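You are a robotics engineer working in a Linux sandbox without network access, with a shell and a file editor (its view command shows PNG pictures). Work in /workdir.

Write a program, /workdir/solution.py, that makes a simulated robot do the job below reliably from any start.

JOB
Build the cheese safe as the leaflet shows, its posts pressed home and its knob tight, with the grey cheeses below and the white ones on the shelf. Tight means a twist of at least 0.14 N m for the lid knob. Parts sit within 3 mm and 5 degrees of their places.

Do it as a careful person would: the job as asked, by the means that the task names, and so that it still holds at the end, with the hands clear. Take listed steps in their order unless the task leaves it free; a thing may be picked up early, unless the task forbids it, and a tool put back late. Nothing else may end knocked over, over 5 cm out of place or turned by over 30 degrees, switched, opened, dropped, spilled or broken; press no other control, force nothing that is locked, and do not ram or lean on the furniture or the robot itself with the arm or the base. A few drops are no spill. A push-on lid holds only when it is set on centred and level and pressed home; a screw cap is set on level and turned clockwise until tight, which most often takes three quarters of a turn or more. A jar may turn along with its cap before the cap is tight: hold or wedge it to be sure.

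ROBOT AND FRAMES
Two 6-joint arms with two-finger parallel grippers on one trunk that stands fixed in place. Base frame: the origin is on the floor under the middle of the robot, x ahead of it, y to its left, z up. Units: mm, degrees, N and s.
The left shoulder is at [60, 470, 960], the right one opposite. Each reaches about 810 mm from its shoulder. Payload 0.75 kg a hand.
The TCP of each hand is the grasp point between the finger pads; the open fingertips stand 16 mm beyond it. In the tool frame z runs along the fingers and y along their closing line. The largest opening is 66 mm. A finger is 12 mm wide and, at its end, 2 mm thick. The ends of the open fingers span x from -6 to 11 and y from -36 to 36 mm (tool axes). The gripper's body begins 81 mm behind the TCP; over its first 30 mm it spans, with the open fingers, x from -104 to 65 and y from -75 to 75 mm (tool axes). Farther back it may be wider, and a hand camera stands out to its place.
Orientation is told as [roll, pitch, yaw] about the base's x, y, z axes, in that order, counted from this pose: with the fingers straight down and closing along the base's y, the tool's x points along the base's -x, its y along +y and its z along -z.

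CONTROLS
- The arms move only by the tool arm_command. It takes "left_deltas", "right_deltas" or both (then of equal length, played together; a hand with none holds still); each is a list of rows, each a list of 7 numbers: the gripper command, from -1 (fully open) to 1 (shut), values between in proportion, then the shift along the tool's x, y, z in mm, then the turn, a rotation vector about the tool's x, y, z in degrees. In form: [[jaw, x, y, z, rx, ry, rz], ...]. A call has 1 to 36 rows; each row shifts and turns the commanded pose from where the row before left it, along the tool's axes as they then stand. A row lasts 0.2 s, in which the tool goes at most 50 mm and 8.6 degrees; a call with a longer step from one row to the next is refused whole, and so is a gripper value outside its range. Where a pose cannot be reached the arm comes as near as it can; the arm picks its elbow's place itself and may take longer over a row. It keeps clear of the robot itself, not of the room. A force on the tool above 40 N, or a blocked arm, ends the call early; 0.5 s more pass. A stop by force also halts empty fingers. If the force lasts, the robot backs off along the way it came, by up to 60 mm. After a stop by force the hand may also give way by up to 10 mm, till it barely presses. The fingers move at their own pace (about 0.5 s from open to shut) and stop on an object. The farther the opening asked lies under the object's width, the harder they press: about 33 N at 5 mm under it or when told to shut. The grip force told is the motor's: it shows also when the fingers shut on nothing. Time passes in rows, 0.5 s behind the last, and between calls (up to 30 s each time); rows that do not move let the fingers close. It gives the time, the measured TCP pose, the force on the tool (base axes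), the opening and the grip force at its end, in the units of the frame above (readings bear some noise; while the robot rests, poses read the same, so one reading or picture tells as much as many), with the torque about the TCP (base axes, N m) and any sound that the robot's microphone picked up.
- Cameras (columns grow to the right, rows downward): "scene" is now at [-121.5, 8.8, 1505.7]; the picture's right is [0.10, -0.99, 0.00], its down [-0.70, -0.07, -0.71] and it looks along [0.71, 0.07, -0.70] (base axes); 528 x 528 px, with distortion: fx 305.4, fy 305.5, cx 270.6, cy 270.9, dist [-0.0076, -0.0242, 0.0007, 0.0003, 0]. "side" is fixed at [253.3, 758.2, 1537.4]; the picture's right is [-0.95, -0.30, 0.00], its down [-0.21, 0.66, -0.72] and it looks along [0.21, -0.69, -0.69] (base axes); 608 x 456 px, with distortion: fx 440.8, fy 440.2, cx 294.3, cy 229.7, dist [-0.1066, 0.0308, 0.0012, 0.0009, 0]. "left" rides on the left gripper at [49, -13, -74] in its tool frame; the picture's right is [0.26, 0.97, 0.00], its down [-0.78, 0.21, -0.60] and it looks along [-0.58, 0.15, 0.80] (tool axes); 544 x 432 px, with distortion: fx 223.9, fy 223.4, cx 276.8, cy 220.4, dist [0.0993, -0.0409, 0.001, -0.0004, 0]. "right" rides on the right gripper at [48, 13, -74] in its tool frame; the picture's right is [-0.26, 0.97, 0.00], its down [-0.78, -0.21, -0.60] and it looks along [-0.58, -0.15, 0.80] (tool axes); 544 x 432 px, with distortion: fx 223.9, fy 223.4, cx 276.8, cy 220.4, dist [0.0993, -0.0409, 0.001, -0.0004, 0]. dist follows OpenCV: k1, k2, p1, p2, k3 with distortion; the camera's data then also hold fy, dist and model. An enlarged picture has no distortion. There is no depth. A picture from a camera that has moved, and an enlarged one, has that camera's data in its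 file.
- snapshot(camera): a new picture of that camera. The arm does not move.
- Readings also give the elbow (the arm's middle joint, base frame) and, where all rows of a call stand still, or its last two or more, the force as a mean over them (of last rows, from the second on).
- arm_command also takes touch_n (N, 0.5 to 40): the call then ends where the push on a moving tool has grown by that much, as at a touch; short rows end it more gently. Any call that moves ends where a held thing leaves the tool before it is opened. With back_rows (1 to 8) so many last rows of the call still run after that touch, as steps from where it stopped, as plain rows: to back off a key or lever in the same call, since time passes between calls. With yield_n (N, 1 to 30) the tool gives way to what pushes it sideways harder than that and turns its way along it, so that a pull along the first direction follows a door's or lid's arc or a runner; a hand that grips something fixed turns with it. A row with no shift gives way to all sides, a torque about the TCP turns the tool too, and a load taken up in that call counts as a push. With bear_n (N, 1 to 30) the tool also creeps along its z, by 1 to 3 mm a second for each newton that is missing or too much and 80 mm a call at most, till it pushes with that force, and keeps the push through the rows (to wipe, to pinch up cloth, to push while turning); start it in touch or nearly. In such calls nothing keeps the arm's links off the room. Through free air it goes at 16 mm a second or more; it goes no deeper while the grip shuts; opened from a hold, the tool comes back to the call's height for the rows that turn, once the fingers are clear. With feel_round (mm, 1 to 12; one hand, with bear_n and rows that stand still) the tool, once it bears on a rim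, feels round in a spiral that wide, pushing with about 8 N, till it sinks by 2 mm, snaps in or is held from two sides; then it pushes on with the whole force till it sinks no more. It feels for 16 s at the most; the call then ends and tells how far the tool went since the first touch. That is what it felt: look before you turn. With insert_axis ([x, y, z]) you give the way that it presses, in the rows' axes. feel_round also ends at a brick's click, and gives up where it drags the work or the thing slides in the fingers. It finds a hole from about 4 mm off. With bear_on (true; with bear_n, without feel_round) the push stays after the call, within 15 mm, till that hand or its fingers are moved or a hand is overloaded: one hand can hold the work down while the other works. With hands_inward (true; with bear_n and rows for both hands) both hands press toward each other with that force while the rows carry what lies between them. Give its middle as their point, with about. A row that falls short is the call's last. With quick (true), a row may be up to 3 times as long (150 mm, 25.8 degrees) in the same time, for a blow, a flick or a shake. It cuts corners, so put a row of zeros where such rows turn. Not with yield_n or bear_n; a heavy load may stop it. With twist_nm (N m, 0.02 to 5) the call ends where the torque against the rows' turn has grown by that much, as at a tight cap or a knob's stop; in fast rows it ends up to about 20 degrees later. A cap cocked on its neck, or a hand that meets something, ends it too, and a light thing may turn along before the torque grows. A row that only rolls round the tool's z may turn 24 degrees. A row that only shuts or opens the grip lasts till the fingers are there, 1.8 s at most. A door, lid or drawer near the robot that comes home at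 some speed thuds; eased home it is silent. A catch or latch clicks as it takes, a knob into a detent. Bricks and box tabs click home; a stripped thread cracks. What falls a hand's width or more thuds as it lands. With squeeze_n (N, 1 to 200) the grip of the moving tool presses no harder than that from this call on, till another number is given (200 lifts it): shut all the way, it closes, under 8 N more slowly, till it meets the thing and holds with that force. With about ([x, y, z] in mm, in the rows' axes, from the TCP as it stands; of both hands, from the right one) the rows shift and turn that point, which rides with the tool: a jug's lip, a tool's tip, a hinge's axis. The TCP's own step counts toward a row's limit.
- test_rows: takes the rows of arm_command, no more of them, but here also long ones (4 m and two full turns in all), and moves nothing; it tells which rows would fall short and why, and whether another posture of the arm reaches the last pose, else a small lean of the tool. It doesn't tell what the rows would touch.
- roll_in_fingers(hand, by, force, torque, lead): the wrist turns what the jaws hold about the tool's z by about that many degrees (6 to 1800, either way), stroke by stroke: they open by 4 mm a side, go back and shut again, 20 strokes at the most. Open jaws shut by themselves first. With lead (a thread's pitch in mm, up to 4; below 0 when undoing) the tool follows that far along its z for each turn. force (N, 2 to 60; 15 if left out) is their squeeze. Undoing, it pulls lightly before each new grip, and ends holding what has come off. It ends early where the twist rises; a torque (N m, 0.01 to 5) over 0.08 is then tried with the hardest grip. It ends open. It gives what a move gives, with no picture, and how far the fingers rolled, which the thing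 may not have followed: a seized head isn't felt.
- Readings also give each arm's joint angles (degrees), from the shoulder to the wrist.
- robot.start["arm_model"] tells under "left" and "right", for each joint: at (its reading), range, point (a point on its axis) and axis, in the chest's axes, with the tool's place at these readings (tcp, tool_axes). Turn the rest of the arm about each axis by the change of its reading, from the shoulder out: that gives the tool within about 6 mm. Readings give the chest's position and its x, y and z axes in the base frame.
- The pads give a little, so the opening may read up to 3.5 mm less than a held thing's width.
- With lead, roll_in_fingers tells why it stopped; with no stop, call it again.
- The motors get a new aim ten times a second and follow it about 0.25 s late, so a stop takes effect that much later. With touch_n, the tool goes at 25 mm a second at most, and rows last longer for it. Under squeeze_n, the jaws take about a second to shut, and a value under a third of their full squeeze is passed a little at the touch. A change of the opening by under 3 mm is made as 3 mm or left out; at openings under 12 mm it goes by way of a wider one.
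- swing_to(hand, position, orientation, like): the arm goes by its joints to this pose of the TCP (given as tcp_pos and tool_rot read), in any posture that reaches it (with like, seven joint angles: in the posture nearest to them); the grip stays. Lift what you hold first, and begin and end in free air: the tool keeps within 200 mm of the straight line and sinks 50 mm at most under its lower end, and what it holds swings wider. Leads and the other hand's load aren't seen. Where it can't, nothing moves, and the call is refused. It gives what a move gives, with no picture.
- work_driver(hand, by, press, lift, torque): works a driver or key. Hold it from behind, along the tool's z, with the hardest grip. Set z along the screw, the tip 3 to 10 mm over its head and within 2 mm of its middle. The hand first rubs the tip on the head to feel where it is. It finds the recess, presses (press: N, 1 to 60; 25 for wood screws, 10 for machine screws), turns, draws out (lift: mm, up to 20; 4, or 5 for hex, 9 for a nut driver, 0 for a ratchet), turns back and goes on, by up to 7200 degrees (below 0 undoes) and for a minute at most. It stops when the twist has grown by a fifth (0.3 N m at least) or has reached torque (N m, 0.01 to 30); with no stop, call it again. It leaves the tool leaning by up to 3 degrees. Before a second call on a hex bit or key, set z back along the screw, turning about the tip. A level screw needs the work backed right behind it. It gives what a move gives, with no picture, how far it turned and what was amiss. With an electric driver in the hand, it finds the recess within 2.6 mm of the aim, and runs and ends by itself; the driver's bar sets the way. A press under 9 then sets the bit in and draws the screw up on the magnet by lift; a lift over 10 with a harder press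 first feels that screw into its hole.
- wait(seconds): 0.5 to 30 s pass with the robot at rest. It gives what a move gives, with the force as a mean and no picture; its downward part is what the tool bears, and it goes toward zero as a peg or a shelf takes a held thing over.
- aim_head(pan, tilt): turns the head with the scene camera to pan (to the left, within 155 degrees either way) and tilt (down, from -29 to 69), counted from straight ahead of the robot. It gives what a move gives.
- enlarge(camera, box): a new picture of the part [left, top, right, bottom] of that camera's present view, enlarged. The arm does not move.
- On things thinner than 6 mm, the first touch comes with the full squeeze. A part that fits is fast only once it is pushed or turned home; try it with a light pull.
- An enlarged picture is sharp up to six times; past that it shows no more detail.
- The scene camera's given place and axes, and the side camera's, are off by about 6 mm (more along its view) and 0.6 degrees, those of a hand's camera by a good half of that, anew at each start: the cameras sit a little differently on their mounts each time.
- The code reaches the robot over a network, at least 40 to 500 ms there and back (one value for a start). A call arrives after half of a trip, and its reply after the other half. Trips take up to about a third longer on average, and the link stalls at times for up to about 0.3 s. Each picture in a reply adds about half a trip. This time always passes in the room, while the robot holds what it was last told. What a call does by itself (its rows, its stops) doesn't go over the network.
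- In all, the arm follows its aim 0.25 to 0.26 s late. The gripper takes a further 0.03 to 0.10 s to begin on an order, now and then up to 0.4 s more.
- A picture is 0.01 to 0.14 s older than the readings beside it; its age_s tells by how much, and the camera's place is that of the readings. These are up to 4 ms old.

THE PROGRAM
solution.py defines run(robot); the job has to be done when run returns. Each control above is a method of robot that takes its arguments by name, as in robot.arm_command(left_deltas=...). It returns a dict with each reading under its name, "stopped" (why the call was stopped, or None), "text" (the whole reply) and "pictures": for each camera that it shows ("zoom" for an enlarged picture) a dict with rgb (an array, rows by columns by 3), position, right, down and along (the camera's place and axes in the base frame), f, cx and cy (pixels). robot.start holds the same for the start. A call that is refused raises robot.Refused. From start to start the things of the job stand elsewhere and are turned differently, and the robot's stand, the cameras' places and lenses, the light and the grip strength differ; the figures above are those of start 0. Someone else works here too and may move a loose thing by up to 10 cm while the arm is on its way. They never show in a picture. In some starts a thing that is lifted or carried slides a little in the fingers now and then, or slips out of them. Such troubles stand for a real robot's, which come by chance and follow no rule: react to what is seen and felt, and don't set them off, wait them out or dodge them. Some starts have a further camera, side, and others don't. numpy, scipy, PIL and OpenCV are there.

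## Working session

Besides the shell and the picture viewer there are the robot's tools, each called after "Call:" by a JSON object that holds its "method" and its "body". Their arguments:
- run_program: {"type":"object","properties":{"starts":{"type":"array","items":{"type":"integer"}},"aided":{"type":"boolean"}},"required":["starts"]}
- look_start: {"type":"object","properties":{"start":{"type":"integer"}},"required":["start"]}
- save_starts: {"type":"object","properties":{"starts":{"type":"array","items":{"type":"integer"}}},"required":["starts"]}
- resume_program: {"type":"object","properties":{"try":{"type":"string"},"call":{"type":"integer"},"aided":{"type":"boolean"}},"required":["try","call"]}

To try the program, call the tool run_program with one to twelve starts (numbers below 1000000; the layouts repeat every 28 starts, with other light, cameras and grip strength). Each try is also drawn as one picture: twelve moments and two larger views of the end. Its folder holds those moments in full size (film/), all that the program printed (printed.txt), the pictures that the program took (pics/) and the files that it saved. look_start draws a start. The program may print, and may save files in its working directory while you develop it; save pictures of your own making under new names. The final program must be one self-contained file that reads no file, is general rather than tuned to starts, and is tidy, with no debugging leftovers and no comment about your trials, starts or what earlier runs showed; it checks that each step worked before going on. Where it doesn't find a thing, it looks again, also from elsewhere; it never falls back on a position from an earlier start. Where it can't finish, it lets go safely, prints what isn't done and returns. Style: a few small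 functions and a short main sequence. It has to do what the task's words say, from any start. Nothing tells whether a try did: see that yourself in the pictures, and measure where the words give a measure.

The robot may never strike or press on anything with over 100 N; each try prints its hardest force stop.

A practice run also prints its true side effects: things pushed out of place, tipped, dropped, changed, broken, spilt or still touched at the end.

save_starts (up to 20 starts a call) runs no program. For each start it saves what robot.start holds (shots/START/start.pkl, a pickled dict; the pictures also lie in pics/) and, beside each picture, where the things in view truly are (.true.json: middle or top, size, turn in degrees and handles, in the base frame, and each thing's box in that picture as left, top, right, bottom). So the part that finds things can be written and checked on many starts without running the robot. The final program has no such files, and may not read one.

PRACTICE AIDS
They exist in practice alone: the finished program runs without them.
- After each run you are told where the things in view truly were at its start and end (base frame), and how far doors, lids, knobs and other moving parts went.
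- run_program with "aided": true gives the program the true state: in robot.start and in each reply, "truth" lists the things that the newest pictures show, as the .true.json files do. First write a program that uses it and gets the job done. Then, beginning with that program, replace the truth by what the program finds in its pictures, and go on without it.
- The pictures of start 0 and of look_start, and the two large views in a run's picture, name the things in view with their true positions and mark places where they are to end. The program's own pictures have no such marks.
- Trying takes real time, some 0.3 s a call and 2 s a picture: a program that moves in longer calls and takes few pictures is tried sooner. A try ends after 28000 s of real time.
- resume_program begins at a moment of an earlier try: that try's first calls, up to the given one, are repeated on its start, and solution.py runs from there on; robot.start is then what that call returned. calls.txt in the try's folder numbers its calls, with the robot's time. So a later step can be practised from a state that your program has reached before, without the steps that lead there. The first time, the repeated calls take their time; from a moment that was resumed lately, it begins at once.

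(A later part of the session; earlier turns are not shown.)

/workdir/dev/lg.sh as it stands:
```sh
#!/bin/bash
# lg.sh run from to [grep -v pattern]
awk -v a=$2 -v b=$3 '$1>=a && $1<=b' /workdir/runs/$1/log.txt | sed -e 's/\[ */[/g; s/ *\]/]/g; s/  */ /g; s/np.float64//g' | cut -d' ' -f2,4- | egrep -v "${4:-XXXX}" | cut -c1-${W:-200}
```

Call:
{"method": "run_program", "body": {"starts": [140,141,145,146,152,158,159,162,147,151], "aided": true}}

```text
start 140: the program ran to its end; ended at 2194 s after 1244 calls; force stops 0; side effects: none; picture: runs/032_start140/film.png
truly, at the start (base frame, mm): cheese safe base middle [560.0, 80.0, 805.0], turned -90.0 degrees; end panel middle [596.0, 300.0, 848.0], turned -90.0 degrees; long panel middle [665.0, 330.0, 848.0], turned -90.0 degrees; end panel middle [596.0, -140.0, 848.0], turned -90.0 degrees; long panel middle [665.0, -170.0, 848.0], turned -90.0 degrees; slatted shelf middle [475.0, 445.0, 805.0], turned 0.0 degrees; grey goat cheese middle [538.0, 254.0, 800.0], turned -178.0 degrees; grey goat cheese middle [422.0, 335.0, 800.0], turned -90.0 degrees; white goat cheese middle [414.0, 222.0, 800.0], turned 175.0 degrees; white goat cheese middle [510.0, 335.0, 800.0], turned -90.0 degrees; cheese safe lid middle [454.0, -175.0, 797.0], turned -95.0 degrees; corner post middle [405.0, 170.0, 857.0], turned 180.0 degrees; corner post middle [405.0, 110.0, 857.0], turned 180.0 degrees; corner post middle [405.0, 50.0, 857.0], turned 180.0 degrees; corner post middle [405.0, -10.0, 857.0], turned 180.0 degrees; lid knob middle [597.0, -270.0, 802.0], turned 153.0 degrees
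truly, at the end (base frame, mm): cheese safe base middle [528.0, 79.0, 805.0], turned -86.0 degrees; end panel middle [522.0, 170.0, 890.0], turned 4.0 degrees; long panel middle [687.0, 50.0, 787.0], turned -79.0 degrees; end panel middle [534.0, -11.0, 890.0], turned -176.0 degrees; long panel middle [668.0, -172.0, 848.0], turned -90.0 degrees; slatted shelf middle [528.0, 80.0, 915.0], turned -85.0 degrees; grey goat cheese middle [526.0, 124.0, 842.0], turned -175.0 degrees; grey goat cheese middle [533.0, 34.0, 842.0], turned -64.0 degrees; white goat cheese middle [532.0, 36.0, 915.0], turned -160.0 degrees; white goat cheese middle [525.0, 125.0, 915.0], turned -114.0 degrees; cheese safe lid middle [454.0, -175.0, 797.0], turned -95.0 degrees; corner post middle [586.0, 179.0, 883.0], turned -85.0 degrees; corner post middle [457.0, 169.0, 883.0], turned -176.0 degrees; corner post middle [471.0, -20.0, 883.0], turned -176.0 degrees; corner post middle [600.0, -10.0, 883.0], turned 94.0 degrees; lid knob middle [597.0, -270.0, 802.0], turned 153.0 degrees
Not done: long panel (the long panel is nowhere to be seen)

start 141: the program ran to its end; ended at 2452 s after 1629 calls; force stops 0; side effects: none; picture: runs/032_start141/film.png
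truly, at the start (base frame, mm): cheese safe base middle [560.0, 130.0, 805.0], turned -90.0 degrees; end panel middle [596.0, 350.0, 848.0], turned -90.0 degrees; long panel middle [665.0, 380.0, 848.0], turned -90.0 degrees; end panel middle [596.0, -90.0, 848.0], turned -90.0 degrees; long panel middle [665.0, -120.0, 848.0], turned -90.0 degrees; slatted shelf middle [475.0, 495.0, 805.0], turned 0.0 degrees; grey goat cheese middle [510.0, 300.0, 800.0], turned -90.0 degrees; grey goat cheese middle [387.0, 379.0, 800.0], turned 71.0 degrees; white goat cheese middle [411.0, 282.0, 800.0], turned -90.0 degrees; white goat cheese middle [510.0, 385.0, 800.0], turned -90.0 degrees; cheese safe lid middle [468.0, -165.0, 797.0], turned -90.0 degrees; corner post middle [405.0, 220.0, 857.0], turned 180.0 degrees; corner post middle [405.0, 160.0, 857.0], turned 180.0 degrees; corner post middle [405.0, 100.0, 857.0], turned 180.0 degrees; corner post middle [405.0, 40.0, 857.0], turned 180.0 degrees; lid knob middle [620.0, -292.0, 802.0], turned 72.0 degrees
truly, at the end (base frame, mm): cheese safe base middle [524.0, 109.0, 805.0], turned -92.0 degrees; end panel middle [526.0, 200.0, 890.0], turned -2.0 degrees; long panel middle [589.0, 106.0, 890.0], turned -92.0 degrees; end panel middle [521.0, 18.0, 890.0], turned 178.0 degrees; long panel middle [459.0, 111.0, 890.0], turned -92.0 degrees; slatted shelf middle [522.0, 107.0, 915.0], turned 88.0 degrees; grey goat cheese middle [526.0, 152.0, 842.0], turned 49.0 degrees; grey goat cheese middle [522.0, 62.0, 842.0], turned 79.0 degrees; white goat cheese middle [520.0, 63.0, 915.0], turned -48.0 degrees; white goat cheese middle [524.0, 152.0, 915.0], turned -82.0 degrees; cheese safe lid middle [523.0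, 110.0, 961.0], turned -93.0 degrees; corner post middle [592.0, 202.0, 883.0], turned -92.0 degrees; corner post middle [586.0, 12.0, 883.0], turned -90.0 degrees; corner post middle [462.0, 206.0, 883.0], turned 178.0 degrees; corner post middle [456.0, 16.0, 883.0], turned 179.0 degrees; lid knob middle [523.0, 110.0, 983.0], turned 126.0 degrees

start 145: the program ran to its end; ended at 2528 s after 1382 calls; force stops 0; side effects: none; picture: runs/032_start145/film.png
truly, at the start (base frame, mm): cheese safe base middle [560.0, 30.0, 805.0], turned -90.0 degrees; end panel middle [596.0, 250.0, 848.0], turned -90.0 degrees; long panel middle [665.0, 280.0, 848.0], turned -90.0 degrees; end panel middle [596.0, -190.0, 848.0], turned -90.0 degrees; long panel middle [665.0, -220.0, 848.0], turned -90.0 degrees; slatted shelf middle [475.0, 395.0, 805.0], turned 0.0 degrees; grey goat cheese middle [472.0, 206.0, 800.0], turned 69.0 degrees; grey goat cheese middle [422.0, 285.0, 800.0], turned -90.0 degrees; white goat cheese middle [349.0, 258.0, 794.0], turned -11.0 degrees; white goat cheese middle [539.0, 291.0, 800.0], turned -170.0 degrees; cheese safe lid middle [468.0, -265.0, 797.0], turned -90.0 degrees; corner post middle [405.0, 120.0, 857.0], turned 180.0 degrees; corner post middle [405.0, 60.0, 857.0], turned 180.0 degrees; corner post middle [405.0, 0.0, 857.0], turned 180.0 degrees; corner post middle [405.0, -60.0, 857.0], turned 180.0 degrees; lid knob middle [615.0, -319.0, 802.0], turned 61.0 degrees
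truly, at the end (base frame, mm): cheese safe base middle [516.0, 42.0, 805.0], turned -78.0 degrees; end panel middle [497.0, 131.0, 890.0], turned 12.0 degrees; long panel middle [580.0, 56.0, 890.0], turned -78.0 degrees; end panel middle [535.0, -46.0, 890.0], turned -168.0 degrees; long panel middle [453.0, 28.0, 890.0], turned -78.0 degrees; slatted shelf middle [515.0, 43.0, 915.0], turned -78.0 degrees; grey goat cheese middle [507.0, 86.0, 842.0], turned 151.0 degrees; grey goat cheese middle [527.0, -2.0, 842.0], turned -80.0 degrees; white goat cheese middle [507.0, 87.0, 915.0], turned -92.0 degrees; white goat cheese middle [523.0, -2.0, 915.0], turned 91.0 degrees; cheese safe lid middle [515.0, 43.0, 961.0], turned -78.0 degrees; corner post middle [560.0, 149.0, 883.0], turned -78.0 degrees; corner post middle [433.0, 122.0, 883.0], turned -78.0 degrees; corner post middle [473.0, -64.0, 883.0], turned 102.0 degrees; corner post middle [600.0, -37.0, 883.0], turned 102.0 degrees; lid knob middle [515.0, 43.0, 983.0], turned 127.0 degrees

start 146: the program ran to its end; ended at 2824 s after 1539 calls; force stops 0; side effects: none; picture: runs/032_start146/film.png
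truly, at the start (base frame, mm): cheese safe base middle [560.0, -20.0, 805.0], turned -90.0 degrees; end panel middle [596.0, 200.0, 848.0], turned -90.0 degrees; long panel middle [665.0, 230.0, 848.0], turned -90.0 degrees; end panel middle [596.0, -240.0, 848.0], turned -90.0 degrees; long panel middle [665.0, -270.0, 848.0], turned -90.0 degrees; slatted shelf middle [475.0, 345.0, 805.0], turned 0.0 degrees; grey goat cheese middle [510.0, 150.0, 800.0], turned -90.0 degrees; grey goat cheese middle [443.0, 237.0, 800.0], turned -90.0 degrees; white goat cheese middle [412.0, 133.0, 800.0], turned 126.0 degrees; white goat cheese middle [510.0, 235.0, 800.0], turned -90.0 degrees; cheese safe lid middle [459.0, -396.0, 797.0], turned -100.0 degrees; corner post middle [405.0, 70.0, 857.0], turned 180.0 degrees; corner post middle [405.0, 10.0, 857.0], turned 180.0 degrees; corner post middle [405.0, -50.0, 857.0], turned 180.0 degrees; corner post middle [405.0, -110.0, 857.0], turned 180.0 degrees; lid knob middle [595.0, -448.0, 802.0], turned 90.0 degrees
truly, at the end (base frame, mm): cheese safe base middle [526.0, -33.0, 805.0], turned -104.0 degrees; end panel middle [549.0, 55.0, 890.0], turned -14.0 degrees; long panel middle [462.0, -18.0, 890.0], turned -104.0 degrees; end panel middle [504.0, -121.0, 890.0], turned 166.0 degrees; long panel middle [589.0, -48.0, 890.0], turned -104.0 degrees; slatted shelf middle [525.0, -34.0, 915.0], turned 76.0 degrees; grey goat cheese middle [539.0, 11.0, 842.0], turned 26.0 degrees; grey goat cheese middle [516.0, -77.0, 842.0], turned -145.0 degrees; white goat cheese middle [517.0, -78.0, 915.0], turned 131.0 degrees; white goat cheese middle [537.0, 10.0, 915.0], turned -115.0 degrees; cheese safe lid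 middle [526.0, -33.0, 961.0], turned -106.0 degrees; corner post middle [612.0, 43.0, 883.0], turned -103.0 degrees; corner post middle [486.0, 75.0, 883.0], turned -104.0 degrees; corner post middle [440.0, -109.0, 883.0], turned 75.0 degrees; corner post middle [566.0, -141.0, 883.0], turned 75.0 degrees; lid knob middle [526.0, -33.0, 983.0], turned -168.0 degrees

start 152: the program ran to its end; ended at 2234 s after 1511 calls; force stops 0; side effects: none; picture: runs/032_start152/film.png
truly, at the start (base frame, mm): cheese safe base middle [560.0, 80.0, 805.0], turned -90.0 degrees; end panel middle [596.0, 300.0, 848.0], turned -90.0 degrees; long panel middle [665.0, 330.0, 848.0], turned -90.0 degrees; end panel middle [596.0, -140.0, 848.0], turned -90.0 degrees; long panel middle [665.0, -170.0, 848.0], turned -90.0 degrees; slatted shelf middle [475.0, 445.0, 805.0], turned 0.0 degrees; grey goat cheese middle [509.0, 236.0, 800.0], turned -172.0 degrees; grey goat cheese middle [422.0, 335.0, 800.0], turned -90.0 degrees; white goat cheese middle [390.0, 253.0, 800.0], turned -150.0 degrees; white goat cheese middle [510.0, 335.0, 800.0], turned -90.0 degrees; cheese safe lid middle [465.0, -317.0, 797.0], turned -84.0 degrees; corner post middle [405.0, 170.0, 857.0], turned 180.0 degrees; corner post middle [405.0, 110.0, 857.0], turned 180.0 degrees; corner post middle [405.0, 50.0, 857.0], turned 180.0 degrees; corner post middle [405.0, -10.0, 857.0], turned 180.0 degrees; lid knob middle [603.0, -339.0, 802.0], turned 133.0 degrees
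truly, at the end (base frame, mm): cheese safe base middle [522.0, 75.0, 805.0], turned -83.0 degrees; end panel middle [511.0, 165.0, 890.0], turned 6.0 degrees; long panel middle [586.0, 81.0, 890.0], turned -83.0 degrees; end panel middle [533.0, -15.0, 890.0], turned -173.0 degrees; long panel middle [457.0, 68.0, 890.0], turned -83.0 degrees; slatted shelf middle [521.0, 75.0, 915.0], turned -83.0 degrees; grey goat cheese middle [518.0, 120.0, 842.0], turned -75.0 degrees; grey goat cheese middle [526.0, 31.0, 842.0], turned -84.0 degrees; white goat cheese middle [517.0, 118.0, 915.0], turned -113.0 degrees; white goat cheese middle [528.0, 31.0, 915.0], turned -95.0 degrees; cheese safe lid middle [521.0, 75.0, 961.0], turned -85.0 degrees; corner post middle [575.0, 177.0, 883.0], turned -82.0 degrees; corner post middle [446.0, 162.0, 883.0], turned -174.0 degrees; corner post middle [468.0, -27.0, 883.0], turned -174.0 degrees; corner post middle [597.0, -12.0, 883.0], turned 96.0 degrees; lid knob middle [521.0, 75.0, 983.0], turned 142.0 degrees

start 158: the program ran to its end; ended at 2679 s after 1868 calls; force stops 0; side effects: none; picture: runs/032_start158/film.png
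truly, at the start (base frame, mm): cheese safe base middle [560.0, 130.0, 805.0], turned -90.0 degrees; end panel middle [596.0, 350.0, 848.0], turned -90.0 degrees; long panel middle [665.0, 380.0, 848.0], turned -90.0 degrees; end panel middle [596.0, -90.0, 848.0], turned -90.0 degrees; long panel middle [665.0, -120.0, 848.0], turned -90.0 degrees; slatted shelf middle [475.0, 495.0, 805.0], turned 0.0 degrees; grey goat cheese middle [510.0, 300.0, 800.0], turned -90.0 degrees; grey goat cheese middle [381.0, 382.0, 800.0], turned 127.0 degrees; white goat cheese middle [422.0, 300.0, 800.0], turned -90.0 degrees; white goat cheese middle [526.0, 376.0, 800.0], turned 90.0 degrees; cheese safe lid middle [465.0, -271.0, 797.0], turned -91.0 degrees; corner post middle [405.0, 220.0, 857.0], turned 180.0 degrees; corner post middle [405.0, 160.0, 857.0], turned 180.0 degrees; corner post middle [405.0, 100.0, 857.0], turned 180.0 degrees; corner post middle [405.0, 40.0, 857.0], turned 180.0 degrees; lid knob middle [503.0, -109.0, 802.0], turned -173.0 degrees
truly, at the end (base frame, mm): cheese safe base middle [524.0, 108.0, 805.0], turned -92.0 degrees; end panel middle [528.0, 199.0, 890.0], turned -2.0 degrees; long panel middle [589.0, 106.0, 890.0], turned -92.0 degrees; end panel middle [522.0, 18.0, 890.0], turned 178.0 degrees; long panel middle [459.0, 110.0, 890.0], turned -92.0 degrees; slatted shelf middle [525.0, 108.0, 915.0], turned 88.0 degrees; grey goat cheese middle [525.0, 153.0, 842.0], turned 46.0 degrees; grey goat cheese middle [523.0, 63.0, 842.0], turned 135.0 degrees; white goat cheese middle [525.0, 62.0, 915.0], turned -49.0 degrees; white goat cheese middle [527.0, 152.0, 915.0], turned 112.0 degrees; cheese safe lid middle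 [523.0, 109.0, 961.0], turned -93.0 degrees; corner post middle [593.0, 201.0, 883.0], turned -91.0 degrees; corner post middle [586.0, 11.0, 883.0], turned -90.0 degrees; corner post middle [463.0, 206.0, 883.0], turned 178.0 degrees; corner post middle [456.0, 16.0, 883.0], turned 179.0 degrees; lid knob middle [523.0, 109.0, 983.0], turned -126.0 degrees

start 159: the program ran to its end; ended at 2050 s after 1326 calls; force stops 0; side effects: none; picture: runs/032_start159/film.png
truly, at the start (base frame, mm): cheese safe base middle [560.0, 130.0, 805.0], turned -90.0 degrees; end panel middle [596.0, 350.0, 848.0], turned -90.0 degrees; long panel middle [665.0, 380.0, 848.0], turned -90.0 degrees; end panel middle [596.0, -90.0, 848.0], turned -90.0 degrees; long panel middle [665.0, -120.0, 848.0], turned -90.0 degrees; slatted shelf middle [475.0, 495.0, 805.0], turned 0.0 degrees; grey goat cheese middle [510.0, 300.0, 800.0], turned -90.0 degrees; grey goat cheese middle [384.0, 390.0, 800.0], turned 61.0 degrees; white goat cheese middle [376.0, 317.0, 800.0], turned -95.0 degrees; white goat cheese middle [510.0, 385.0, 800.0], turned -90.0 degrees; cheese safe lid middle [452.0, -109.0, 797.0], turned -180.0 degrees; corner post middle [405.0, 220.0, 857.0], turned 180.0 degrees; corner post middle [405.0, 160.0, 857.0], turned 180.0 degrees; corner post middle [405.0, 100.0, 857.0], turned 180.0 degrees; corner post middle [405.0, 40.0, 857.0], turned 180.0 degrees; lid knob middle [602.0, -222.0, 802.0], turned 162.0 degrees
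truly, at the end (base frame, mm): cheese safe base middle [526.0, 108.0, 805.0], turned -92.0 degrees; end panel middle [530.0, 198.0, 890.0], turned -2.0 degrees; long panel middle [591.0, 105.0, 890.0], turned -92.0 degrees; end panel middle [524.0, 17.0, 890.0], turned 178.0 degrees; long panel middle [461.0, 111.0, 890.0], turned -92.0 degrees; slatted shelf middle [526.0, 107.0, 915.0], turned 88.0 degrees; grey goat cheese middle [527.0, 154.0, 842.0], turned 29.0 degrees; grey goat cheese middle [525.0, 63.0, 842.0], turned 68.0 degrees; white goat cheese middle [526.0, 63.0, 915.0], turned 115.0 degrees; white goat cheese middle [527.0, 152.0, 915.0], turned -82.0 degrees; cheese safe lid middle [526.0, 107.0, 961.0], turned 87.0 degrees; corner post middle [595.0, 200.0, 883.0], turned -92.0 degrees; corner post middle [588.0, 11.0, 883.0], turned -91.0 degrees; corner post middle [465.0, 205.0, 883.0], turned 178.0 degrees; corner post middle [458.0, 15.0, 883.0], turned 178.0 degrees; lid knob middle [526.0, 107.0, 983.0], turned 162.0 degrees

start 162: the program ran to its end; ended at 2999 s after 1956 calls; force stops 0; side effects: none; picture: runs/032_start162/film.png
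truly, at the start (base frame, mm): cheese safe base middle [560.0, -70.0, 805.0], turned -90.0 degrees; end panel middle [596.0, 150.0, 848.0], turned -90.0 degrees; long panel middle [665.0, 180.0, 848.0], turned -90.0 degrees; end panel middle [596.0, -290.0, 848.0], turned -90.0 degrees; long panel middle [665.0, -320.0, 848.0], turned -90.0 degrees; slatted shelf middle [475.0, 295.0, 805.0], turned 0.0 degrees; grey goat cheese middle [510.0, 100.0, 800.0], turned -90.0 degrees; grey goat cheese middle [373.0, 168.0, 800.0], turned 168.0 degrees; white goat cheese middle [422.0, 100.0, 800.0], turned -90.0 degrees; white goat cheese middle [516.0, 205.0, 800.0], turned -84.0 degrees; cheese safe lid middle [431.0, -407.0, 797.0], turned 85.0 degrees; corner post middle [405.0, 20.0, 857.0], turned 180.0 degrees; corner post middle [405.0, -40.0, 857.0], turned 180.0 degrees; corner post middle [405.0, -100.0, 857.0], turned 180.0 degrees; corner post middle [405.0, -160.0, 857.0], turned 180.0 degrees; lid knob middle [571.0, -417.0, 802.0], turned -69.0 degrees
truly, at the end (base frame, mm): cheese safe base middle [523.0, -65.0, 805.0], turned -97.0 degrees; end panel middle [534.0, 25.0, 890.0], turned -7.0 degrees; long panel middle [459.0, -58.0, 890.0], turned -97.0 degrees; end panel middle [513.0, -155.0, 890.0], turned 173.0 degrees; long panel middle [588.0, -72.0, 890.0], turned -97.0 degrees; slatted shelf middle [524.0, -65.0, 915.0], turned -97.0 degrees; grey goat cheese middle [530.0, -19.0, 842.0], turned 35.0 degrees; grey goat cheese middle [519.0, -108.0, 842.0], turned 111.0 degrees; white goat cheese middle [520.0, -109.0, 915.0], turned 54.0 degrees; white goat cheese middle [531.0, -21.0, 915.0], turned 15.0 degrees; cheese safe lid middle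 [523.0, -66.0, 961.0], turned 82.0 degrees; corner post middle [599.0, 22.0, 883.0], turned -97.0 degrees; corner post middle [470.0, 37.0, 883.0], turned 172.0 degrees; corner post middle [447.0, -151.0, 883.0], turned 173.0 degrees; corner post middle [577.0, -167.0, 883.0], turned 83.0 degrees; lid knob middle [523.0, -66.0, 983.0], turned -10.0 degrees

start 147: the program ran to its end; ended at 2234 s after 1755 calls; force stops 0; side effects: none; picture: runs/032_start147/film.png
truly, at the start (base frame, mm): cheese safe base middle [560.0, 30.0, 805.0], turned -90.0 degrees; end panel middle [596.0, 250.0, 848.0], turned -90.0 degrees; long panel middle [665.0, 280.0, 848.0], turned -90.0 degrees; end panel middle [596.0, -190.0, 848.0], turned -90.0 degrees; long panel middle [665.0, -220.0, 848.0], turned -90.0 degrees; slatted shelf middle [475.0, 395.0, 805.0], turned 0.0 degrees; grey goat cheese middle [510.0, 200.0, 800.0], turned -90.0 degrees; grey goat cheese middle [452.0, 291.0, 800.0], turned -4.0 degrees; white goat cheese middle [422.0, 200.0, 800.0], turned -90.0 degrees; white goat cheese middle [532.0, 269.0, 800.0], turned 87.0 degrees; cheese safe lid middle [468.0, -265.0, 797.0], turned -90.0 degrees; corner post middle [405.0, 120.0, 857.0], turned -180.0 degrees; corner post middle [405.0, 60.0, 857.0], turned -180.0 degrees; corner post middle [405.0, 0.0, 857.0], turned -180.0 degrees; corner post middle [405.0, -60.0, 857.0], turned -180.0 degrees; lid knob middle [605.0, -345.0, 802.0], turned 180.0 degrees
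truly, at the end (base frame, mm): cheese safe base middle [537.0, 81.0, 805.0], turned -60.0 degrees; end panel middle [491.0, 159.0, 890.0], turned 30.0 degrees; long panel middle [593.0, 113.0, 890.0], turned -60.0 degrees; end panel middle [584.0, 3.0, 890.0], turned -149.0 degrees; long panel middle [482.0, 47.0, 890.0], turned -59.0 degrees; slatted shelf middle [538.0, 79.0, 915.0], turned -59.0 degrees; grey goat cheese middle [515.0, 120.0, 842.0], turned 30.0 degrees; grey goat cheese middle [560.0, 40.0, 842.0], turned -65.0 degrees; white goat cheese middle [561.0, 42.0, 915.0], turned -52.0 degrees; white goat cheese middle [515.0, 119.0, 915.0], turned 34.0 degrees; cheese safe lid middle [536.0, 80.0, 961.0], turned -59.0 degrees; corner post middle [545.0, 196.0, 883.0], turned -59.0 degrees; corner post middle [433.0, 130.0, 883.0], turned -60.0 degrees; corner post middle [530.0, -34.0, 883.0], turned 119.0 degrees; corner post middle [642.0, 32.0, 883.0], turned 120.0 degrees; lid knob middle [536.0, 80.0, 983.0], turned -165.0 degrees

start 151: the program ran to its end; ended at 2083 s after 1479 calls; force stops 0; side effects: none; picture: runs/032_start151/film.png
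truly, at the start (base frame, mm): cheese safe base middle [560.0, 30.0, 805.0], turned -90.0 degrees; end panel middle [596.0, 250.0, 848.0], turned -90.0 degrees; long panel middle [665.0, 280.0, 848.0], turned -90.0 degrees; end panel middle [596.0, -190.0, 848.0], turned -90.0 degrees; long panel middle [665.0, -220.0, 848.0], turned -90.0 degrees; slatted shelf middle [475.0, 395.0, 805.0], turned 0.0 degrees; grey goat cheese middle [483.0, 200.0, 800.0], turned -15.0 degrees; grey goat cheese middle [422.0, 285.0, 800.0], turned -90.0 degrees; white goat cheese middle [382.0, 197.0, 800.0], turned 31.0 degrees; white goat cheese middle [510.0, 285.0, 800.0], turned -90.0 degrees; cheese safe lid middle [440.0, -295.0, 797.0], turned -95.0 degrees; corner post middle [405.0, 120.0, 857.0], turned 180.0 degrees; corner post middle [405.0, 60.0, 857.0], turned 180.0 degrees; corner post middle [405.0, 0.0, 857.0], turned 180.0 degrees; corner post middle [405.0, -60.0, 857.0], turned 180.0 degrees; lid knob middle [605.0, -345.0, 802.0], turned 180.0 degrees
truly, at the end (base frame, mm): cheese safe base middle [518.0, 47.0, 805.0], turned -77.0 degrees; end panel middle [498.0, 135.0, 890.0], turned 13.0 degrees; long panel middle [582.0, 62.0, 890.0], turned -77.0 degrees; end panel middle [539.0, -41.0, 890.0], turned -167.0 degrees; long panel middle [455.0, 33.0, 890.0], turned -77.0 degrees; slatted shelf middle [517.0, 46.0, 915.0], turned -77.0 degrees; grey goat cheese middle [508.0, 91.0, 842.0], turned 69.0 degrees; grey goat cheese middle [529.0, 3.0, 842.0], turned 154.0 degrees; white goat cheese middle [528.0, 2.0, 915.0], turned -43.0 degrees; white goat cheese middle [507.0, 89.0, 915.0], turned -159.0 degrees; cheese safe lid middle [517.0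, 48.0, 961.0], turned -77.0 degrees; corner post middle [560.0, 154.0, 883.0], turned -77.0 degrees; corner post middle [433.0, 125.0, 883.0], turned -77.0 degrees; corner post middle [476.0, -60.0, 883.0], turned 102.0 degrees; corner post middle [603.0, -31.0, 883.0], turned 103.0 degrees; lid knob middle [517.0, 48.0, 983.0], turned -163.0 degrees
```

```bash
cd /workdir && cp -r src old/src_032 && cat dev/sum.py && python3 dev/sum.py 032
```

```text
import re,sys,glob
for f in sorted(glob.glob(f'/workdir/runs/{sys.argv[1]}*/log.txt')):
    L=[l.split(None,2) for l in open(f) if l[:4].strip().isdigit() or l[:5].strip().isdigit()]
    out=[];last=None;step=None;n0=0;tr=0;fin=''
    for i,(n,t,l) in enumerate(L):
        if l.startswith(('STEP','END')):
            if step is not None: out.append(f'{step}:{int(n)-n0}'+'!'*min(tr,3)+fin)
            step,n0,tr,fin=l.split()[1],int(n),0,''
        if l.startswith('TROUBLE'): tr+=1
        m=re.search(r'\| base \[(\S+), (\S+), \S+\] (\S+)',l)
        if m:
            b=[float(x) for x in m.groups()]
            if last and (abs(b[0]-last[0])+abs(b[1]-last[1])>4 or abs(b[2]-last[2])>1.5): fin+='<%d:%d,%d,%d>'%(int(n),b[0]-last[0],b[1]-last[1],b[2]-last[2]) if step!='6' else ''
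            last=b
    print(f.split('/')[-2][9:],' '.join(out))
140 0:29 1:94 2:81 3:85 4:62 5:33 6:77! 7:46 8:133 9:120 10:104 11:40 12:65 13:0 14:275!!!
141 0:28 1:51 2:81 3:50 4:84 5:33 6:89 7:56 8:78 9:72 10:120! 11:71 12:62 13:0 14:115 15:102! 16:129! 17:188!!! 18:220
145 0:30 1:76 2:61 3:50 4:66 5:35 6:42 7:46 8:108 9:105 10:59 11:49! 12:131!!! 13:0 14:86 15:72 16:61 17:61! 18:244
146 0:30 1:54 2:89 3:75 4:94 5:31 6:47 7:130 8:104 9:83 10:79 11:51 12:109 13:0 14:78 15:84 16:73 17:102!! 18:226
147 0:29 1:66 2:85 3:85 4:84 5:33 6:77 7:115 8:75 9:103 10:175 11:130 12:61 13:0 14:114 15:89 16:69 17:56 18:309
151 0:30 1:57 2:86 3:55 4:84 5:32 6:51 7:42 8:88 9:115 10:72 11:63 12:44 13:0 14:85 15:109 16:169! 17:69! 18:228
152 0:28 1:57 2:106 3:48 4:83 5:33 6:48 7:48 8:80 9:84 10:99 11:55 12:53 13:0 14:72 15:99 16:200 17:55! 18:263!
158 0:29 1:89 2:103 3:90 4:82 5:34 6:64 7:47 8:113 9:84 10:95 11:135 12:147 13:0 14:111 15:112 16:172 17:105!! 18:256
159 0:28 1:86 2:55 3:51 4:74 5:30 6:45 7:43 8:104 9:84 10:89 11:44 12:118 13:0 14:81 15:71 16:60 17:50 18:213
162 0:30 1:80 2:97 3:68 4:86 5:35 6:61 7:145 8:109 9:214 10:74 11:105 12:203 13:0 14:112 15:111 16:98! 17:81! 18:247
```

```bash
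cd /workdir && grep -c . runs/032_start*/log.txt; grep -h -E "TROUBLE|REFUSED|GAVE" runs/032_start*/log.txt | cut -c1-150 | head -80
```

```text
runs/032_start140/log.txt:1668
runs/032_start141/log.txt:2108
runs/032_start145/log.txt:1870
runs/032_start146/log.txt:2027
runs/032_start147/log.txt:2374
runs/032_start151/log.txt:1955
runs/032_start152/log.txt:2040
runs/032_start158/log.txt:2383
runs/032_start159/log.txt:1842
runs/032_start162/log.txt:2493
 404  676.0 TROUBLE stopped in row 18 (left hand): the held thing left the tool; the commanded pose is now the measured one @ heed<drive<travel<put_in
1068 1658.5 TROUBLE the long panel has slid too far in the fingers @ adapt<put_in<mount
1073 1674.6 TROUBLE the long panel has slid too far in the fingers @ adapt<put_in<mount
1076 1677.8 TROUBLE the long panel has slid too far in the fingers @ adapt<put_in<put_back<recover
1078 1680.0 TROUBLE the long panel has slid too far in the fingers @ adapt<put_in<put_back<recover
1080 1682.1 TROUBLE the long panel has slid too far in the fingers @ adapt<put_in<put_back<recover
1120 1801.3 TROUBLE the long panel is nowhere to be seen @ relocate<recover<_run_code<_run_module_as_main
1150 1898.0 TROUBLE the long panel is nowhere to be seen @ relocate<recover<_run_code<_run_module_as_main
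1180 1995.7 TROUBLE the long panel is nowhere to be seen @ relocate<recover<_run_code<_run_module_as_main
1210 2093.7 TROUBLE the long panel is nowhere to be seen @ relocate<recover<_run_code<_run_module_as_main
1240 2192.4 TROUBLE the long panel is nowhere to be seen @ relocate<recover<_run_code<_run_module_as_main
1240 2192.4 GAVE UP long panel
 641 1025.5 TROUBLE stopped in row 1 (left hand): the held thing left the tool; the commanded pose is now the measured one @ heed<drive<glide<hoist<wi
1005 1559.3 TROUBLE stopped in row 4 (right hand): the held thing left the tool; the commanded pose is now the measured one @ heed<drive<glide<hoist<t
1118 1728.8 TROUBLE stopped in row 34 (right hand): the held thing left the tool; the commanded pose is now the measured one @ heed<drive<travel<put_i
1330 2003.2 TROUBLE the knob has slid too far in the fingers @ adapt<put_in<mount
1335 2018.2 TROUBLE the knob has slid too far in the fingers @ adapt<put_in<mount
1337 2020.1 TROUBLE the knob has slid too far in the fingers @ adapt<put_in<put_back<recover
1339 2022.1 TROUBLE the knob has slid too far in the fingers @ adapt<put_in<put_back<recover
1341 2024.1 TROUBLE the knob has slid too far in the fingers @ adapt<put_in<put_back<recover
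1400 2121.4 TROUBLE stopped in row 2 (left hand): it sank and bears again, or is held from two sides; the commanded pose is now the measured one @ hee
 687 1271.9 TROUBLE the white cheese lies otherwise than it seemed @ check_stance<look<grasp<take<mount
 785 1473.1 TROUBLE stopped (left hand): the held thing left the tool; the commanded pose is now the measured one @ heed<inch<settle<settle<line_up
 798 1502.2 TROUBLE the white cheese has slid too far in the fingers @ adapt<put_in<mount
 805 1524.9 TROUBLE stopped in row 4 (left hand): the held thing left the tool; the commanded pose is now the measured one @ heed<drive<glide<hoist<wi
1129 2108.5 TROUBLE stopped in row 2 (right hand): it sank and bears again, or is held from two sides; the commanded pose is now the measured one @ he
1238 2281.4 TROUBLE stopped in row 11 (right hand): the held thing left the tool; the commanded pose is now the measured one @ heed<drive<travel<put_i
1260 2330.8 TROUBLE stopped in row 4 (right hand): the held thing left the tool; the commanded pose is now the measured one @ heed<drive<glide<hoist<t
1032 1478.1 TROUBLE stopped in row 1 (right hand): the held thing left the tool; the commanded pose is now the measured one @ heed<drive<glide<hoist<w
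1242 1764.5 TROUBLE stopped in row 2 (right hand): it sank and bears again, or is held from two sides; the commanded pose is now the measured one @ he
1239 1846.6 TROUBLE stopped in row 2 (right hand): it sank and bears again, or is held from two sides; the commanded pose is now the measured one @ he
1466 2163.1 TROUBLE the hand misses the knob @ pinch_knob<tighten<_run_code<_run_module_as_main
1567 2248.9 TROUBLE the knob does not go in @ put_in<mount<_run_code
1603 2308.6 TROUBLE stopped in row 2 (right hand): it sank and bears again, or is held from two sides; the commanded pose is now the measured one @ he
1551 2387.0 TROUBLE stopped in row 7 (right hand): the held thing left the tool; the commanded pose is now the measured one @ heed<drive<travel<put_in
1700 2625.6 TROUBLE stopped in row 2 (right hand): it sank and bears again, or is held from two sides; the commanded pose is now the measured one @ he
```

```bash
cd /workdir && ls -l --time-style=full-iso runs/032_start*/log.txt runs/032_start*/ck/0.pkl runs/032_start*/film.png | cut -c30-; nproc; free -m
```

```text
860 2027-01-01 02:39:23.853180618 +0000 runs/032_start140/ck/0.pkl
316 1970-01-01 00:00:00.000000000 +0000 runs/032_start140/film.png
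107 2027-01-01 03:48:01.376858698 +0000 runs/032_start140/log.txt
863 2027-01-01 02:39:17.981091118 +0000 runs/032_start141/ck/0.pkl
366 1970-01-01 00:00:00.000000000 +0000 runs/032_start141/film.png
979 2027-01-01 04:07:22.963669739 +0000 runs/032_start141/log.txt
857 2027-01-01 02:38:34.819392066 +0000 runs/032_start145/ck/0.pkl
649 1970-01-01 00:00:00.000000000 +0000 runs/032_start145/film.png
239 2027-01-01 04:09:50.651153943 +0000 runs/032_start145/log.txt
862 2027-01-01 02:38:32.028329960 +0000 runs/032_start146/ck/0.pkl
667 1970-01-01 00:00:00.000000000 +0000 runs/032_start146/film.png
495 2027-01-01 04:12:29.938843695 +0000 runs/032_start146/log.txt
864 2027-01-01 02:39:11.621677619 +0000 runs/032_start147/ck/0.pkl
909 1970-01-01 00:00:00.000000000 +0000 runs/032_start147/film.png
309 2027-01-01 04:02:44.013264739 +0000 runs/032_start147/log.txt
860 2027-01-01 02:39:28.568649121 +0000 runs/032_start151/ck/0.pkl
365 1970-01-01 00:00:00.000000000 +0000 runs/032_start151/film.png
643 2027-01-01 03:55:13.577146702 +0000 runs/032_start151/log.txt
861 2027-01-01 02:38:25.114475005 +0000 runs/032_start152/ck/0.pkl
322 1970-01-01 00:00:00.000000000 +0000 runs/032_start152/film.png
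756 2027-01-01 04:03:20.396169252 +0000 runs/032_start152/log.txt
862 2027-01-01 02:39:12.375173928 +0000 runs/032_start158/ck/0.pkl
179 1970-01-01 00:00:00.000000000 +0000 runs/032_start158/film.png
029 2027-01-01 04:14:09.375588947 +0000 runs/032_start158/log.txt
862 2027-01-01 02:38:01.826370518 +0000 runs/032_start159/ck/0.pkl
165 1970-01-01 00:00:00.000000000 +0000 runs/032_start159/film.png
473 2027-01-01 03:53:22.870716008 +0000 runs/032_start159/log.txt
862 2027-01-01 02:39:23.093258284 +0000 runs/032_start162/ck/0.pkl
205 1970-01-01 00:00:00.000000000 +0000 runs/032_start162/film.png
692 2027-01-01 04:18:59.771388835 +0000 runs/032_start162/log.txt
2
               total        used        free      shared  buff/cache   available
Mem:            3984         385        3506          13         330        3599
Swap:              0           0           0
```

```bash
cd /workdir && W=210 dev/lg.sh 032_start140 965 1085 'settled|inch' | head -130
```

```text
966 move l 5 at [519.9 134. 970.6] err [0.91 0.11 2.15] [-0.08 -0.21 0.01] F [-0.3 -0.4 -2.3] op 58.5
969 fit ['l221'] base:49/0.96 shelf:220/0.75 post:51/0.80 post:68/0.85 post:64/0.75 post:138/0.82 long :26/0.85 end p:53/0.89 end p:175/0.96 white:51/0.90 white:27/0.85 | white(0.7,0.0) | chi 9
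969 fit ['s1806'] base:82/0.91 shelf:220/0.81 post:9/1.00 post:23/0.87 post:188/0.89 long :129/0.74 end p:51/0.78 white:48/0.79 grey :25/0.88 white:59/0.78 grey :25/0.96 | | chi 2
969 fit ['r571'] base:21/0.95 shelf:212/0.76 post:23/0.74 post:84/0.65 post:136/0.86 post:128/0.84 long :176/0.80 end p:156/0.94 end p:110/0.71 white:48/0.73 white:38/0.97 | | chi 5
969 LEFT white cheese [-0.14 0.83 0.03 -0. 0. 0.07] sits True
969 TRUE in base [-1.1 45.3 89.] tilt 0 yaw -28.0 | believed [-0. 46.1 88.8] | base [527.0, 80.0, 805.0] -85.0 [526.7 81.7 826.6]
969 STATE offs [-0.33 0.04 0. 0.27 1. 0.29] [1.72 0.06 -0.34 -3.27 -1.13 1.66] cam [2.74 1.83 7.53 -0.02 -0.24 0.14] [3.32 -0.39 0.19 0.1 0.14 0.08] eye [2.89 0.04 -9.79 -0. -0.55 -0.41] table 784.6
969 CHECKPOINT 12 call 969
969 STEP 13 drawing the base near
969 STATE offs [-0.33 0.04 0. 0.27 1. 0.29] [1.72 0.06 -0.34 -3.27 -1.13 1.66] cam [2.74 1.83 7.53 -0.02 -0.24 0.14] [3.32 -0.39 0.19 0.1 0.14 0.08] eye [2.89 0.04 -9.79 -0. -0.55 -0.41] table 784.6
969 CHECKPOINT 13 call 969
969 STEP 14 long panel
969 > choose
969 PLAN long panel left final cost 8.0 grip [0. 22.56 119.9] tilt 60 roll 180 head -82 -84 spare 22 54 slide 20
972 move r 25 at [410.7 -689.6 1134.2] err [0.04 -0.46 -0.99] [0.14 0.23 0.04] F [2. -1.6 0.7] op 66.0
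972 > grasp
975 move l 25 at [656.5 400.1 927.8] err [-0.42 1.47 -1.59] [0.07 0.21 0.15] F [-2.9 -0.4 1.2] op 30.8
976 fit ['l221'] base:46/0.83 shelf:4/0.75 post:20/0.80 post:68/0.91 post:114/0.97 long :9/0.56 end p:8/0.88 end p:70/0.67 | hand(0.8,0.2) | chi 0
976 fit ['l221'] long :95/0.94 | long (1.0,0.1) | chi 0
977 move l 3 at [660.6 377.3 918.5] err [-0.85 -0.35 1.53] [0.1 0.09 0.1] F [-6.1 -1.2 -0.1] op 30.8
978 fit ['l221'] base:53/0.79 shelf:5/0.40 post:18/0.89 post:65/0.91 post:129/0.95 long :5/0.60 end p:9/0.89 end p:71/0.73 grey :5/1.00 | | chi 0
978 fit ['l221'] long :99/0.96 | | chi 0
979 move l 5 at [663.4 360.9 909.7] err [0.14 -0.61 1.05] [-0.15 -0.07 0.2] F [1.5 -0.4 1.2] op 30.8
988 fit ['l221'] base:56/0.73 post:15/0.73 post:53/0.91 post:143/0.94 long :5/0.60 long :158/0.93 end p:8/1.00 end p:57/0.88 grey :7/0.86 | | chi 1
990 move l 3 at [662.7 356.2 940.2] err [-0.08 0.5 2.28] [0.28 -0.18 0.12] F [1.2 0.4 -1.8] op 5.5
993 fit ['l221'] base:51/0.80 shelf:31/0.71 post:36/0.92 post:9/0.78 post:70/0.93 post:164/0.90 long :10/0.70 end p:14/0.86 end p:90/0.84 grey :5/0.40 white:5/0.20 knob:4/0.50 | | chi 1
993 fit ['s1802'] shelf:25/0.64 post:76/0.83 post:53/0.72 end p:82/0.89 | | chi 4
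993 fit ['l221', 's1802'] long :403/0.94 | long (2.9,0.5) | chi 3
993 > withdraw
994 move l 1 at [663.1 356.6 945.4] err [-0.76 0.99 2.41] [0.19 -0.03 0.01] F [0.3 -1.1 -2.1] op 5.5
994 > put_in
997 move l 24 at [587.6 109.5 1092.3] err [-1.01 -0.15 -0.91] [-0.07 -0.02 0.01] F [-5.4 1.7 -3.] op 5.5
1589.4 r 48 at [384.7 33.5 1114.6] err [-1.13 0.65 1.69] [0.15 -0.31 0.18] F [-1.9 -3.2 -1.3] op 66.0
1589.4 line_up
1589.4 ['l221'] base:4/0.00 lid:32/0.78 shelf:25/0.76 post:4/0.75 post:18/0.22 post:8/0.62 long :45/0.47 end p:16/0.81 end p:7/1.00 white:4/0.50 | hand(0.4,0.4) | chi 1
1589.4 ['s1749'] shelf:22/0.64 post:15/0.53 post:75/0.88 end p:67/0.84 white:15/0.87 | | chi 1
1589.4 ['r500'] shelf:28/0.68 post:10/0.60 post:64/0.77 end p:4/0.00 end p:23/0.91 white:9/1.00 | hand(0.9,0.1) | chi 0
1589.4 ['l221', 's1749', 'r500'] long :619/0.88 | hand(0.8,0.2) long (0.6,0.4) | chi 2
1592.8 l 1 at [588. 108.9 1094.6] err [-1.18 0.79 3.97] [-0.01 -0.48 -0.05] F [6.5 -2.6 1.6] op 5.5
1594.8 l 0 at [589.3 109.5 1077.1] err [0.65 -0.39 -6.31] [0.06 0.23 0.11] F [2.1 -0.7 1.2] op 5.5
1596.8 l 0 at [590.2 109.6 1076.6] err [1.55 -0.27 -6.82] [0.13 0.67 0.23] F [-2.4 -0.1 -0.6] op 5.5
1598.7 l 0 at [588.5 110.8 1093.2] err [-0.14 0.93 9.85] [-0.24 -1.3 0.02] F [2.2 -1.7 -1.6] op 5.5
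1599.9 l 1 at [588.4 110.3 1084.4] err [-0.16 -0.27 -5.55] [0.28 0.36 -0.39] F [-4. 2. -2.3] op 5.5
1601.9 l 0 at [587.6 110.8 1086.5] err [-1.05 0.93 3.13] [-0.11 0.01 0.06] F [3.9 -1.1 0.8] op 5.5
1601.9 1.58 10 trim [[0.01, 0.24, -0.06], [-0.03, -0.11, 0.02]]
1601.9 ['l221'] lid:33/0.76 shelf:23/0.74 post:5/0.80 post:23/0.48 post:8/0.62 long :44/0.61 end p:24/0.75 end p:8/0.62 white:4/0.75 | | chi 1
1601.9 ['s1752'] shelf:26/0.69 post:10/0.30 post:73/0.85 end p:71/0.77 white:16/0.88 | | chi 1
1601.9 ['r513'] shelf:38/0.71 post:11/0.64 post:63/0.79 end p:27/0.85 white:13/1.00 | | chi 0
1601.9 ['l221', 's1752', 'r513'] long :616/0.87 | | chi 2
1606.0 l 0 at [587.6 110.8 1089.6] err [-1.09 0.79 6.05] [-0.33 -0.57 -0.21] F [5.5 -1.9 1.1] op 5.5
1608.0 l 0 at [588.7 110. 1082.7] err [0.01 -0.01 -0.92] [0.03 0.04 0.04] F [1. -0.8 0.9] op 5.5
1608.0 0.29 4 trim [[0.01, 0.26, -0.11], [-0.03, 0.07, 0.02]]
1608.0 ['l221'] lid:32/0.72 shelf:24/0.67 post:5/0.20 post:25/0.56 post:7/0.71 long :47/0.70 end p:29/0.93 end p:6/1.00 | | chi 1
1608.0 ['s1754'] shelf:25/0.64 post:8/0.12 post:67/0.79 end p:70/0.79 white:16/0.81 | | chi 1
1608.0 ['r513'] shelf:36/0.81 post:11/0.64 post:64/0.81 end p:28/0.82 white:13/1.00 | | chi 0
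1608.0 ['l221', 's1754', 'r513'] long :625/0.87 | | chi 1
1612.2 l 0 at [588.3 110.5 1084.3] err [-0.47 0.37 0.59] [0.08 -0.12 -0.17] F [2.5 -1.8 0.7] op 5.5
1612.2 0.63 2 trim [[0.01, 0.26, -0.08], [-0.03, 0.09, 0.02]]
1612.2 ['l221'] lid:33/0.67 shelf:24/0.79 post:5/0.40 post:27/0.37 post:8/0.75 long :45/0.64 end p:26/0.85 end p:6/1.00 | | chi 1
1612.2 ['l221'] lid:34/0.68 shelf:24/0.79 post:8/0.88 long :45/0.69 end p:25/0.84 | | chi 0
1612.2 ['s1754'] shelf:25/0.60 post:9/0.33 post:69/0.83 end p:69/0.80 white:14/0.93 | | chi 1
1612.2 ['r513'] shelf:35/0.77 post:11/0.73 post:59/0.86 end p:27/0.85 white:13/1.00 | | chi 0
1612.2 ['l221', 's1754', 'r513'] long :622/0.88 | | chi 1
1616.5 l 0 at [588.8 110. 1085.2] err [0.01 -0.24 1.73] [-0.08 -0.2 0.03] F [5.2 -1.9 0.1] op 5.5
1618.5 l 0 at [588.6 109.6 1077.8] err [-0.2 -0.63 -5.59] [0.06 0.4 -0.32] F [2.7 -1.2 0.7] op 5.5
1620.4 l 0 at [588.8 109.6 1083.8] err [0.01 -0.63 0.34] [0.01 -0.05 -0.04] F [-0.3 1.7 -1.2] op 5.5
1620.4 0.62 6 trim [[0.01, 0.26, -0.18], [-0.03, 0.06, 0.16]]
1620.4 ['l221'] lid:34/0.71 shelf:23/0.83 post:5/0.20 post:26/0.42 post:7/0.71 long :46/0.57 end p:28/0.82 end p:7/1.00 | | chi 0
1620.4 ['s1754'] shelf:24/0.62 post:7/0.29 post:70/0.83 end p:69/0.75 white:14/0.86 | | chi 1
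1620.4 ['r512'] shelf:35/0.89 post:9/0.78 post:60/0.77 end p:28/0.79 white:11/1.00 | | chi 1
1620.4 ['l221', 's1754', 'r512'] long :618/0.86 | | chi 1
1624.6 l 0 at [587.9 110. 1087.3] err [-0.81 -0.19 3.96] [-0.06 -0.27 -0.21] F [-1. -0.5 -1.] op 5.5
1625.7 l 0 at [588. 110.1 1087.5] err [-0.71 -0.08 4.16] [-0.06 -0.27 -0.21] F [1.4 -1.1 -0.5] op 5.5
1626.7 l 0 at [588.5 110. 1087.6] err [-0.21 -0.2 4.25] [-0.16 -0.37 -0.03] F [4.7 -2.3 0.5] op 5.5
1628.6 l 0 at [590.2 110.4 1075.6] err [1.48 0.19 -7.74] [0.07 0.43 -0.03] F [-4.6 1.9 -1.] op 5.5
1628.6 2.42 6 trim [[0.01, 0.26, 0.18], [-0.03, 0.06, 0.16]]
1628.6 None () [1.09 0.25 126.21 0.11 0.42 -0.03]
1628.6 in base [67.2 -0.9 191.] tilt 1 yaw 0.0 | believed [66.6 0.1 190.2] | base [527.0, 80.0, 805.0] -85.0 [526.7 81.5 826.6]
1628.6 sink
1630.6 l 0 at [589.3 110.7 1074.9] err [0.58 0.52 2.59] [-0.21 -0.13 0.33] F [6.2 -1.2 1.7] op 5.5
1630.6 ['l221'] lid:33/0.79 shelf:30/0.60 post:6/0.67 post:30/0.50 post:7/0.57 long :48/0.67 end p:33/0.91 end p:5/0.80 | | chi 0
1630.6 ['s1769'] shelf:34/0.76 post:9/0.00 post:19/0.74 post:67/0.87 end p:76/0.74 white:19/0.84 | | chi 1
1630.6 ['r539'] shelf:57/0.70 post:8/0.75 post:63/0.81 end p:37/0.78 white:8/1.00 white:17/0.94 | | chi 1
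1630.6 ['l221', 's1769', 'r539'] long :618/0.86 | | chi 1
1630.6 True (np.int64(123),) [2.79 -1.04 126.36 -0.57 -0.03 0.44]
1630.6 in base [67.2 -0.9 191.] tilt 1 yaw 0.0 | believed [67.8 -0.4 190.4] | base [527.0, 80.0, 805.0] -85.0 [526.7 81.1 826.6]
1630.6 sink
1634.1 l 3 at [589.7 110.6 1074.7] err [0.19 0.62 8.3] [-0.78 -0.81 0.29] F [4.6 -0.3 4.3] op 5.5
1636.1 l 0 at [591.8 114.1 1071.5] err [3.07 4.28 11.62] [-1.45 -0.26 1.03] F [-4.2 5. 7.8] op 5.0
1636.1 ['l221'] lid:31/0.77 shelf:18/0.89 post:27/0.44 post:14/1.00 long :46/0.61 end p:34/0.85 end p:7/0.57 | | chi 1
1636.1 ['s1790'] shelf:39/0.69 post:5/0.00 post:40/0.78 post:67/0.85 end p:78/0.76 white:23/0.87 | | chi 0
1636.1 ['r559'] shelf:86/0.77 post:8/0.75 post:65/0.69 end p:5/0.40 end p:46/0.87 white:19/1.00 white:24/0.96 | | chi 1
1636.1 ['l221', 's1790', 'r559'] long :603/0.90 | long (4.0,1.9) | chi 6
1642.0 l 13 at [590.4 113.8 1070.8] err [1.26 4.44 11.52] [-0.71 -0.21 0.39] F [3.8 -0.5 4.9] op 5.0 [0 0 -2]
1642.0 ['l221'] base:4/0.00 lid:36/0.72 shelf:16/0.62 post:4/0.75 post:32/0.47 post:16/0.81 long :49/0.61 end p:38/0.87 end p:7/0.86 knob:6/0.83 | base(0.5,0.5) | chi 5
1642.0 ['s1790'] shelf:42/0.74 post:6/0.00 post:48/0.75 post:69/0.84 end p:80/0.81 white:22/0.68 | | chi 6
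1642.0 ['r559'] shelf:84/0.80 post:9/0.89 post:65/0.77 end p:4/0.25 end p:48/0.90 white:17/1.00 white:25/0.96 | | chi 1
1642.0 ['l221', 's1790', 'r559'] long :598/0.88 | long (4.0,2.2) | chi 4
1647.8 l 13 at [590.4 110.2 1074.1] err [-0.37 2.1 14.52] [-0.99 -0.71 0.19] F [2.3 0.7 6.6] op 5.0 [0 0 -2]
1647.8 ['l221'] lid:41/0.76 shelf:20/0.60 post:8/0.38 post:32/0.59 post:18/0.83 long :52/0.71 end p:41/0.85 end p:9/0.67 knob:4/1.00 | | chi 0
1647.8 ['s1794'] shelf:44/0.68 post:4/0.00 post:38/0.71 post:75/0.85 end p:79/0.82 white:21/0.76 | | chi 0
1647.8 ['r560'] shelf:84/0.68 post:10/0.90 post:70/0.81 end p:4/0.00 end p:51/0.90 white:19/1.00 white:25/0.96 | | chi 1
1647.8 ['l221', 's1794', 'r560'] long :600/0.88 | long (0.9,0.5) | chi 1
1653.6 l 13 at [592.8 110.4 1068.] err [2.03 2.55 8.5] [-0.43 -0.62 0.29] F [4.4 -1.4 4.1] op 5.0 [0 0 -2]
1653.6 ['l221'] base:9/0.56 lid:39/0.72 shelf:21/0.33 post:10/0.80 post:35/0.54 post:12/0.33 long :55/0.71 end p:44/0.80 end p:8/0.62 knob:5/1.00 | | chi 2
1653.6 ['s1792'] shelf:43/0.70 post:39/0.74 post:70/0.86 end p:79/0.78 white:19/0.74 | | chi 1
1653.6 ['r561'] shelf:85/0.74 post:11/0.91 post:68/0.79 end p:4/1.00 end p:49/0.90 white:19/1.00 white:24/0.92 | | chi 1
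1653.6 ['l221', 's1792', 'r561'] long :616/0.90 | long (13.6,6.7) | chi 17
1653.6 False (np.int64(110),) [9.12 -12.54 121.37 -7.01 -2.35 0.28]
1653.6 in base [70.9 -4. 185.] tilt 7 yaw 0.0 | believed [71.5 -4.7 184.8] | base [529.0, 79.0, 805.0] -86.0 [528.2 81.1 826.7]
1657.3 l 2 at [594.8 110.1 1087.8] err [0.7 0.42 -3.42] [-0.02 0.39 -0.08] F [-5.3 1.6 -2.1] op 4.8
1658.5 the long panel has slid too far in the fingers @ adapt<put_in<mount
1659.6 withdraw
1673.5 r 48 at [410.7 -688.7 1134.1] err [0.05 0.44 -1.04] [0.16 0.12 0.17] F [1.5 -1.3 1.] op 66.0
1673.5 withdraw
1674.6 l 1 at [596.9 110.2 1091.6] err [0.62 -0.34 -3.68] [-0.07 0.32 0.1] F [-5.2 1.3 -2.] op 4.8
1674.6 put_in
1674.6 the long panel has slid too far in the fingers @ adapt<put_in<mount
1675.7 withdraw
1675.7 withdraw
1676.7 l 1 at [599. 110.3 1080.2] err [1.88 -0.12 -11.31] [0.35 0.94 0.27] F [-2.5 1.3 -0.5] op 4.8
1677.8 l 1 at [596. 110.5 1097.7] err [-1.09 0.09 6.17] [-0.39 -0.33 0.11] F [-0.9 0.5 -2.5] op 4.8 [0 0 4]
1677.8 put_back
1677.8 put_in
1677.8 the long panel has slid too far in the fingers @ adapt<put_in<put_back<recover
1679.0 withdraw
1679.0 withdraw
1680.0 l 1 at [594.5 110.8 1105.5] err [-0.89 0.21 3.67] [-0.09 -0.11 -0.03] F [-0.2 0.8 -1.8] op 4.8
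1680.0 put_back
1680.0 put_in
```

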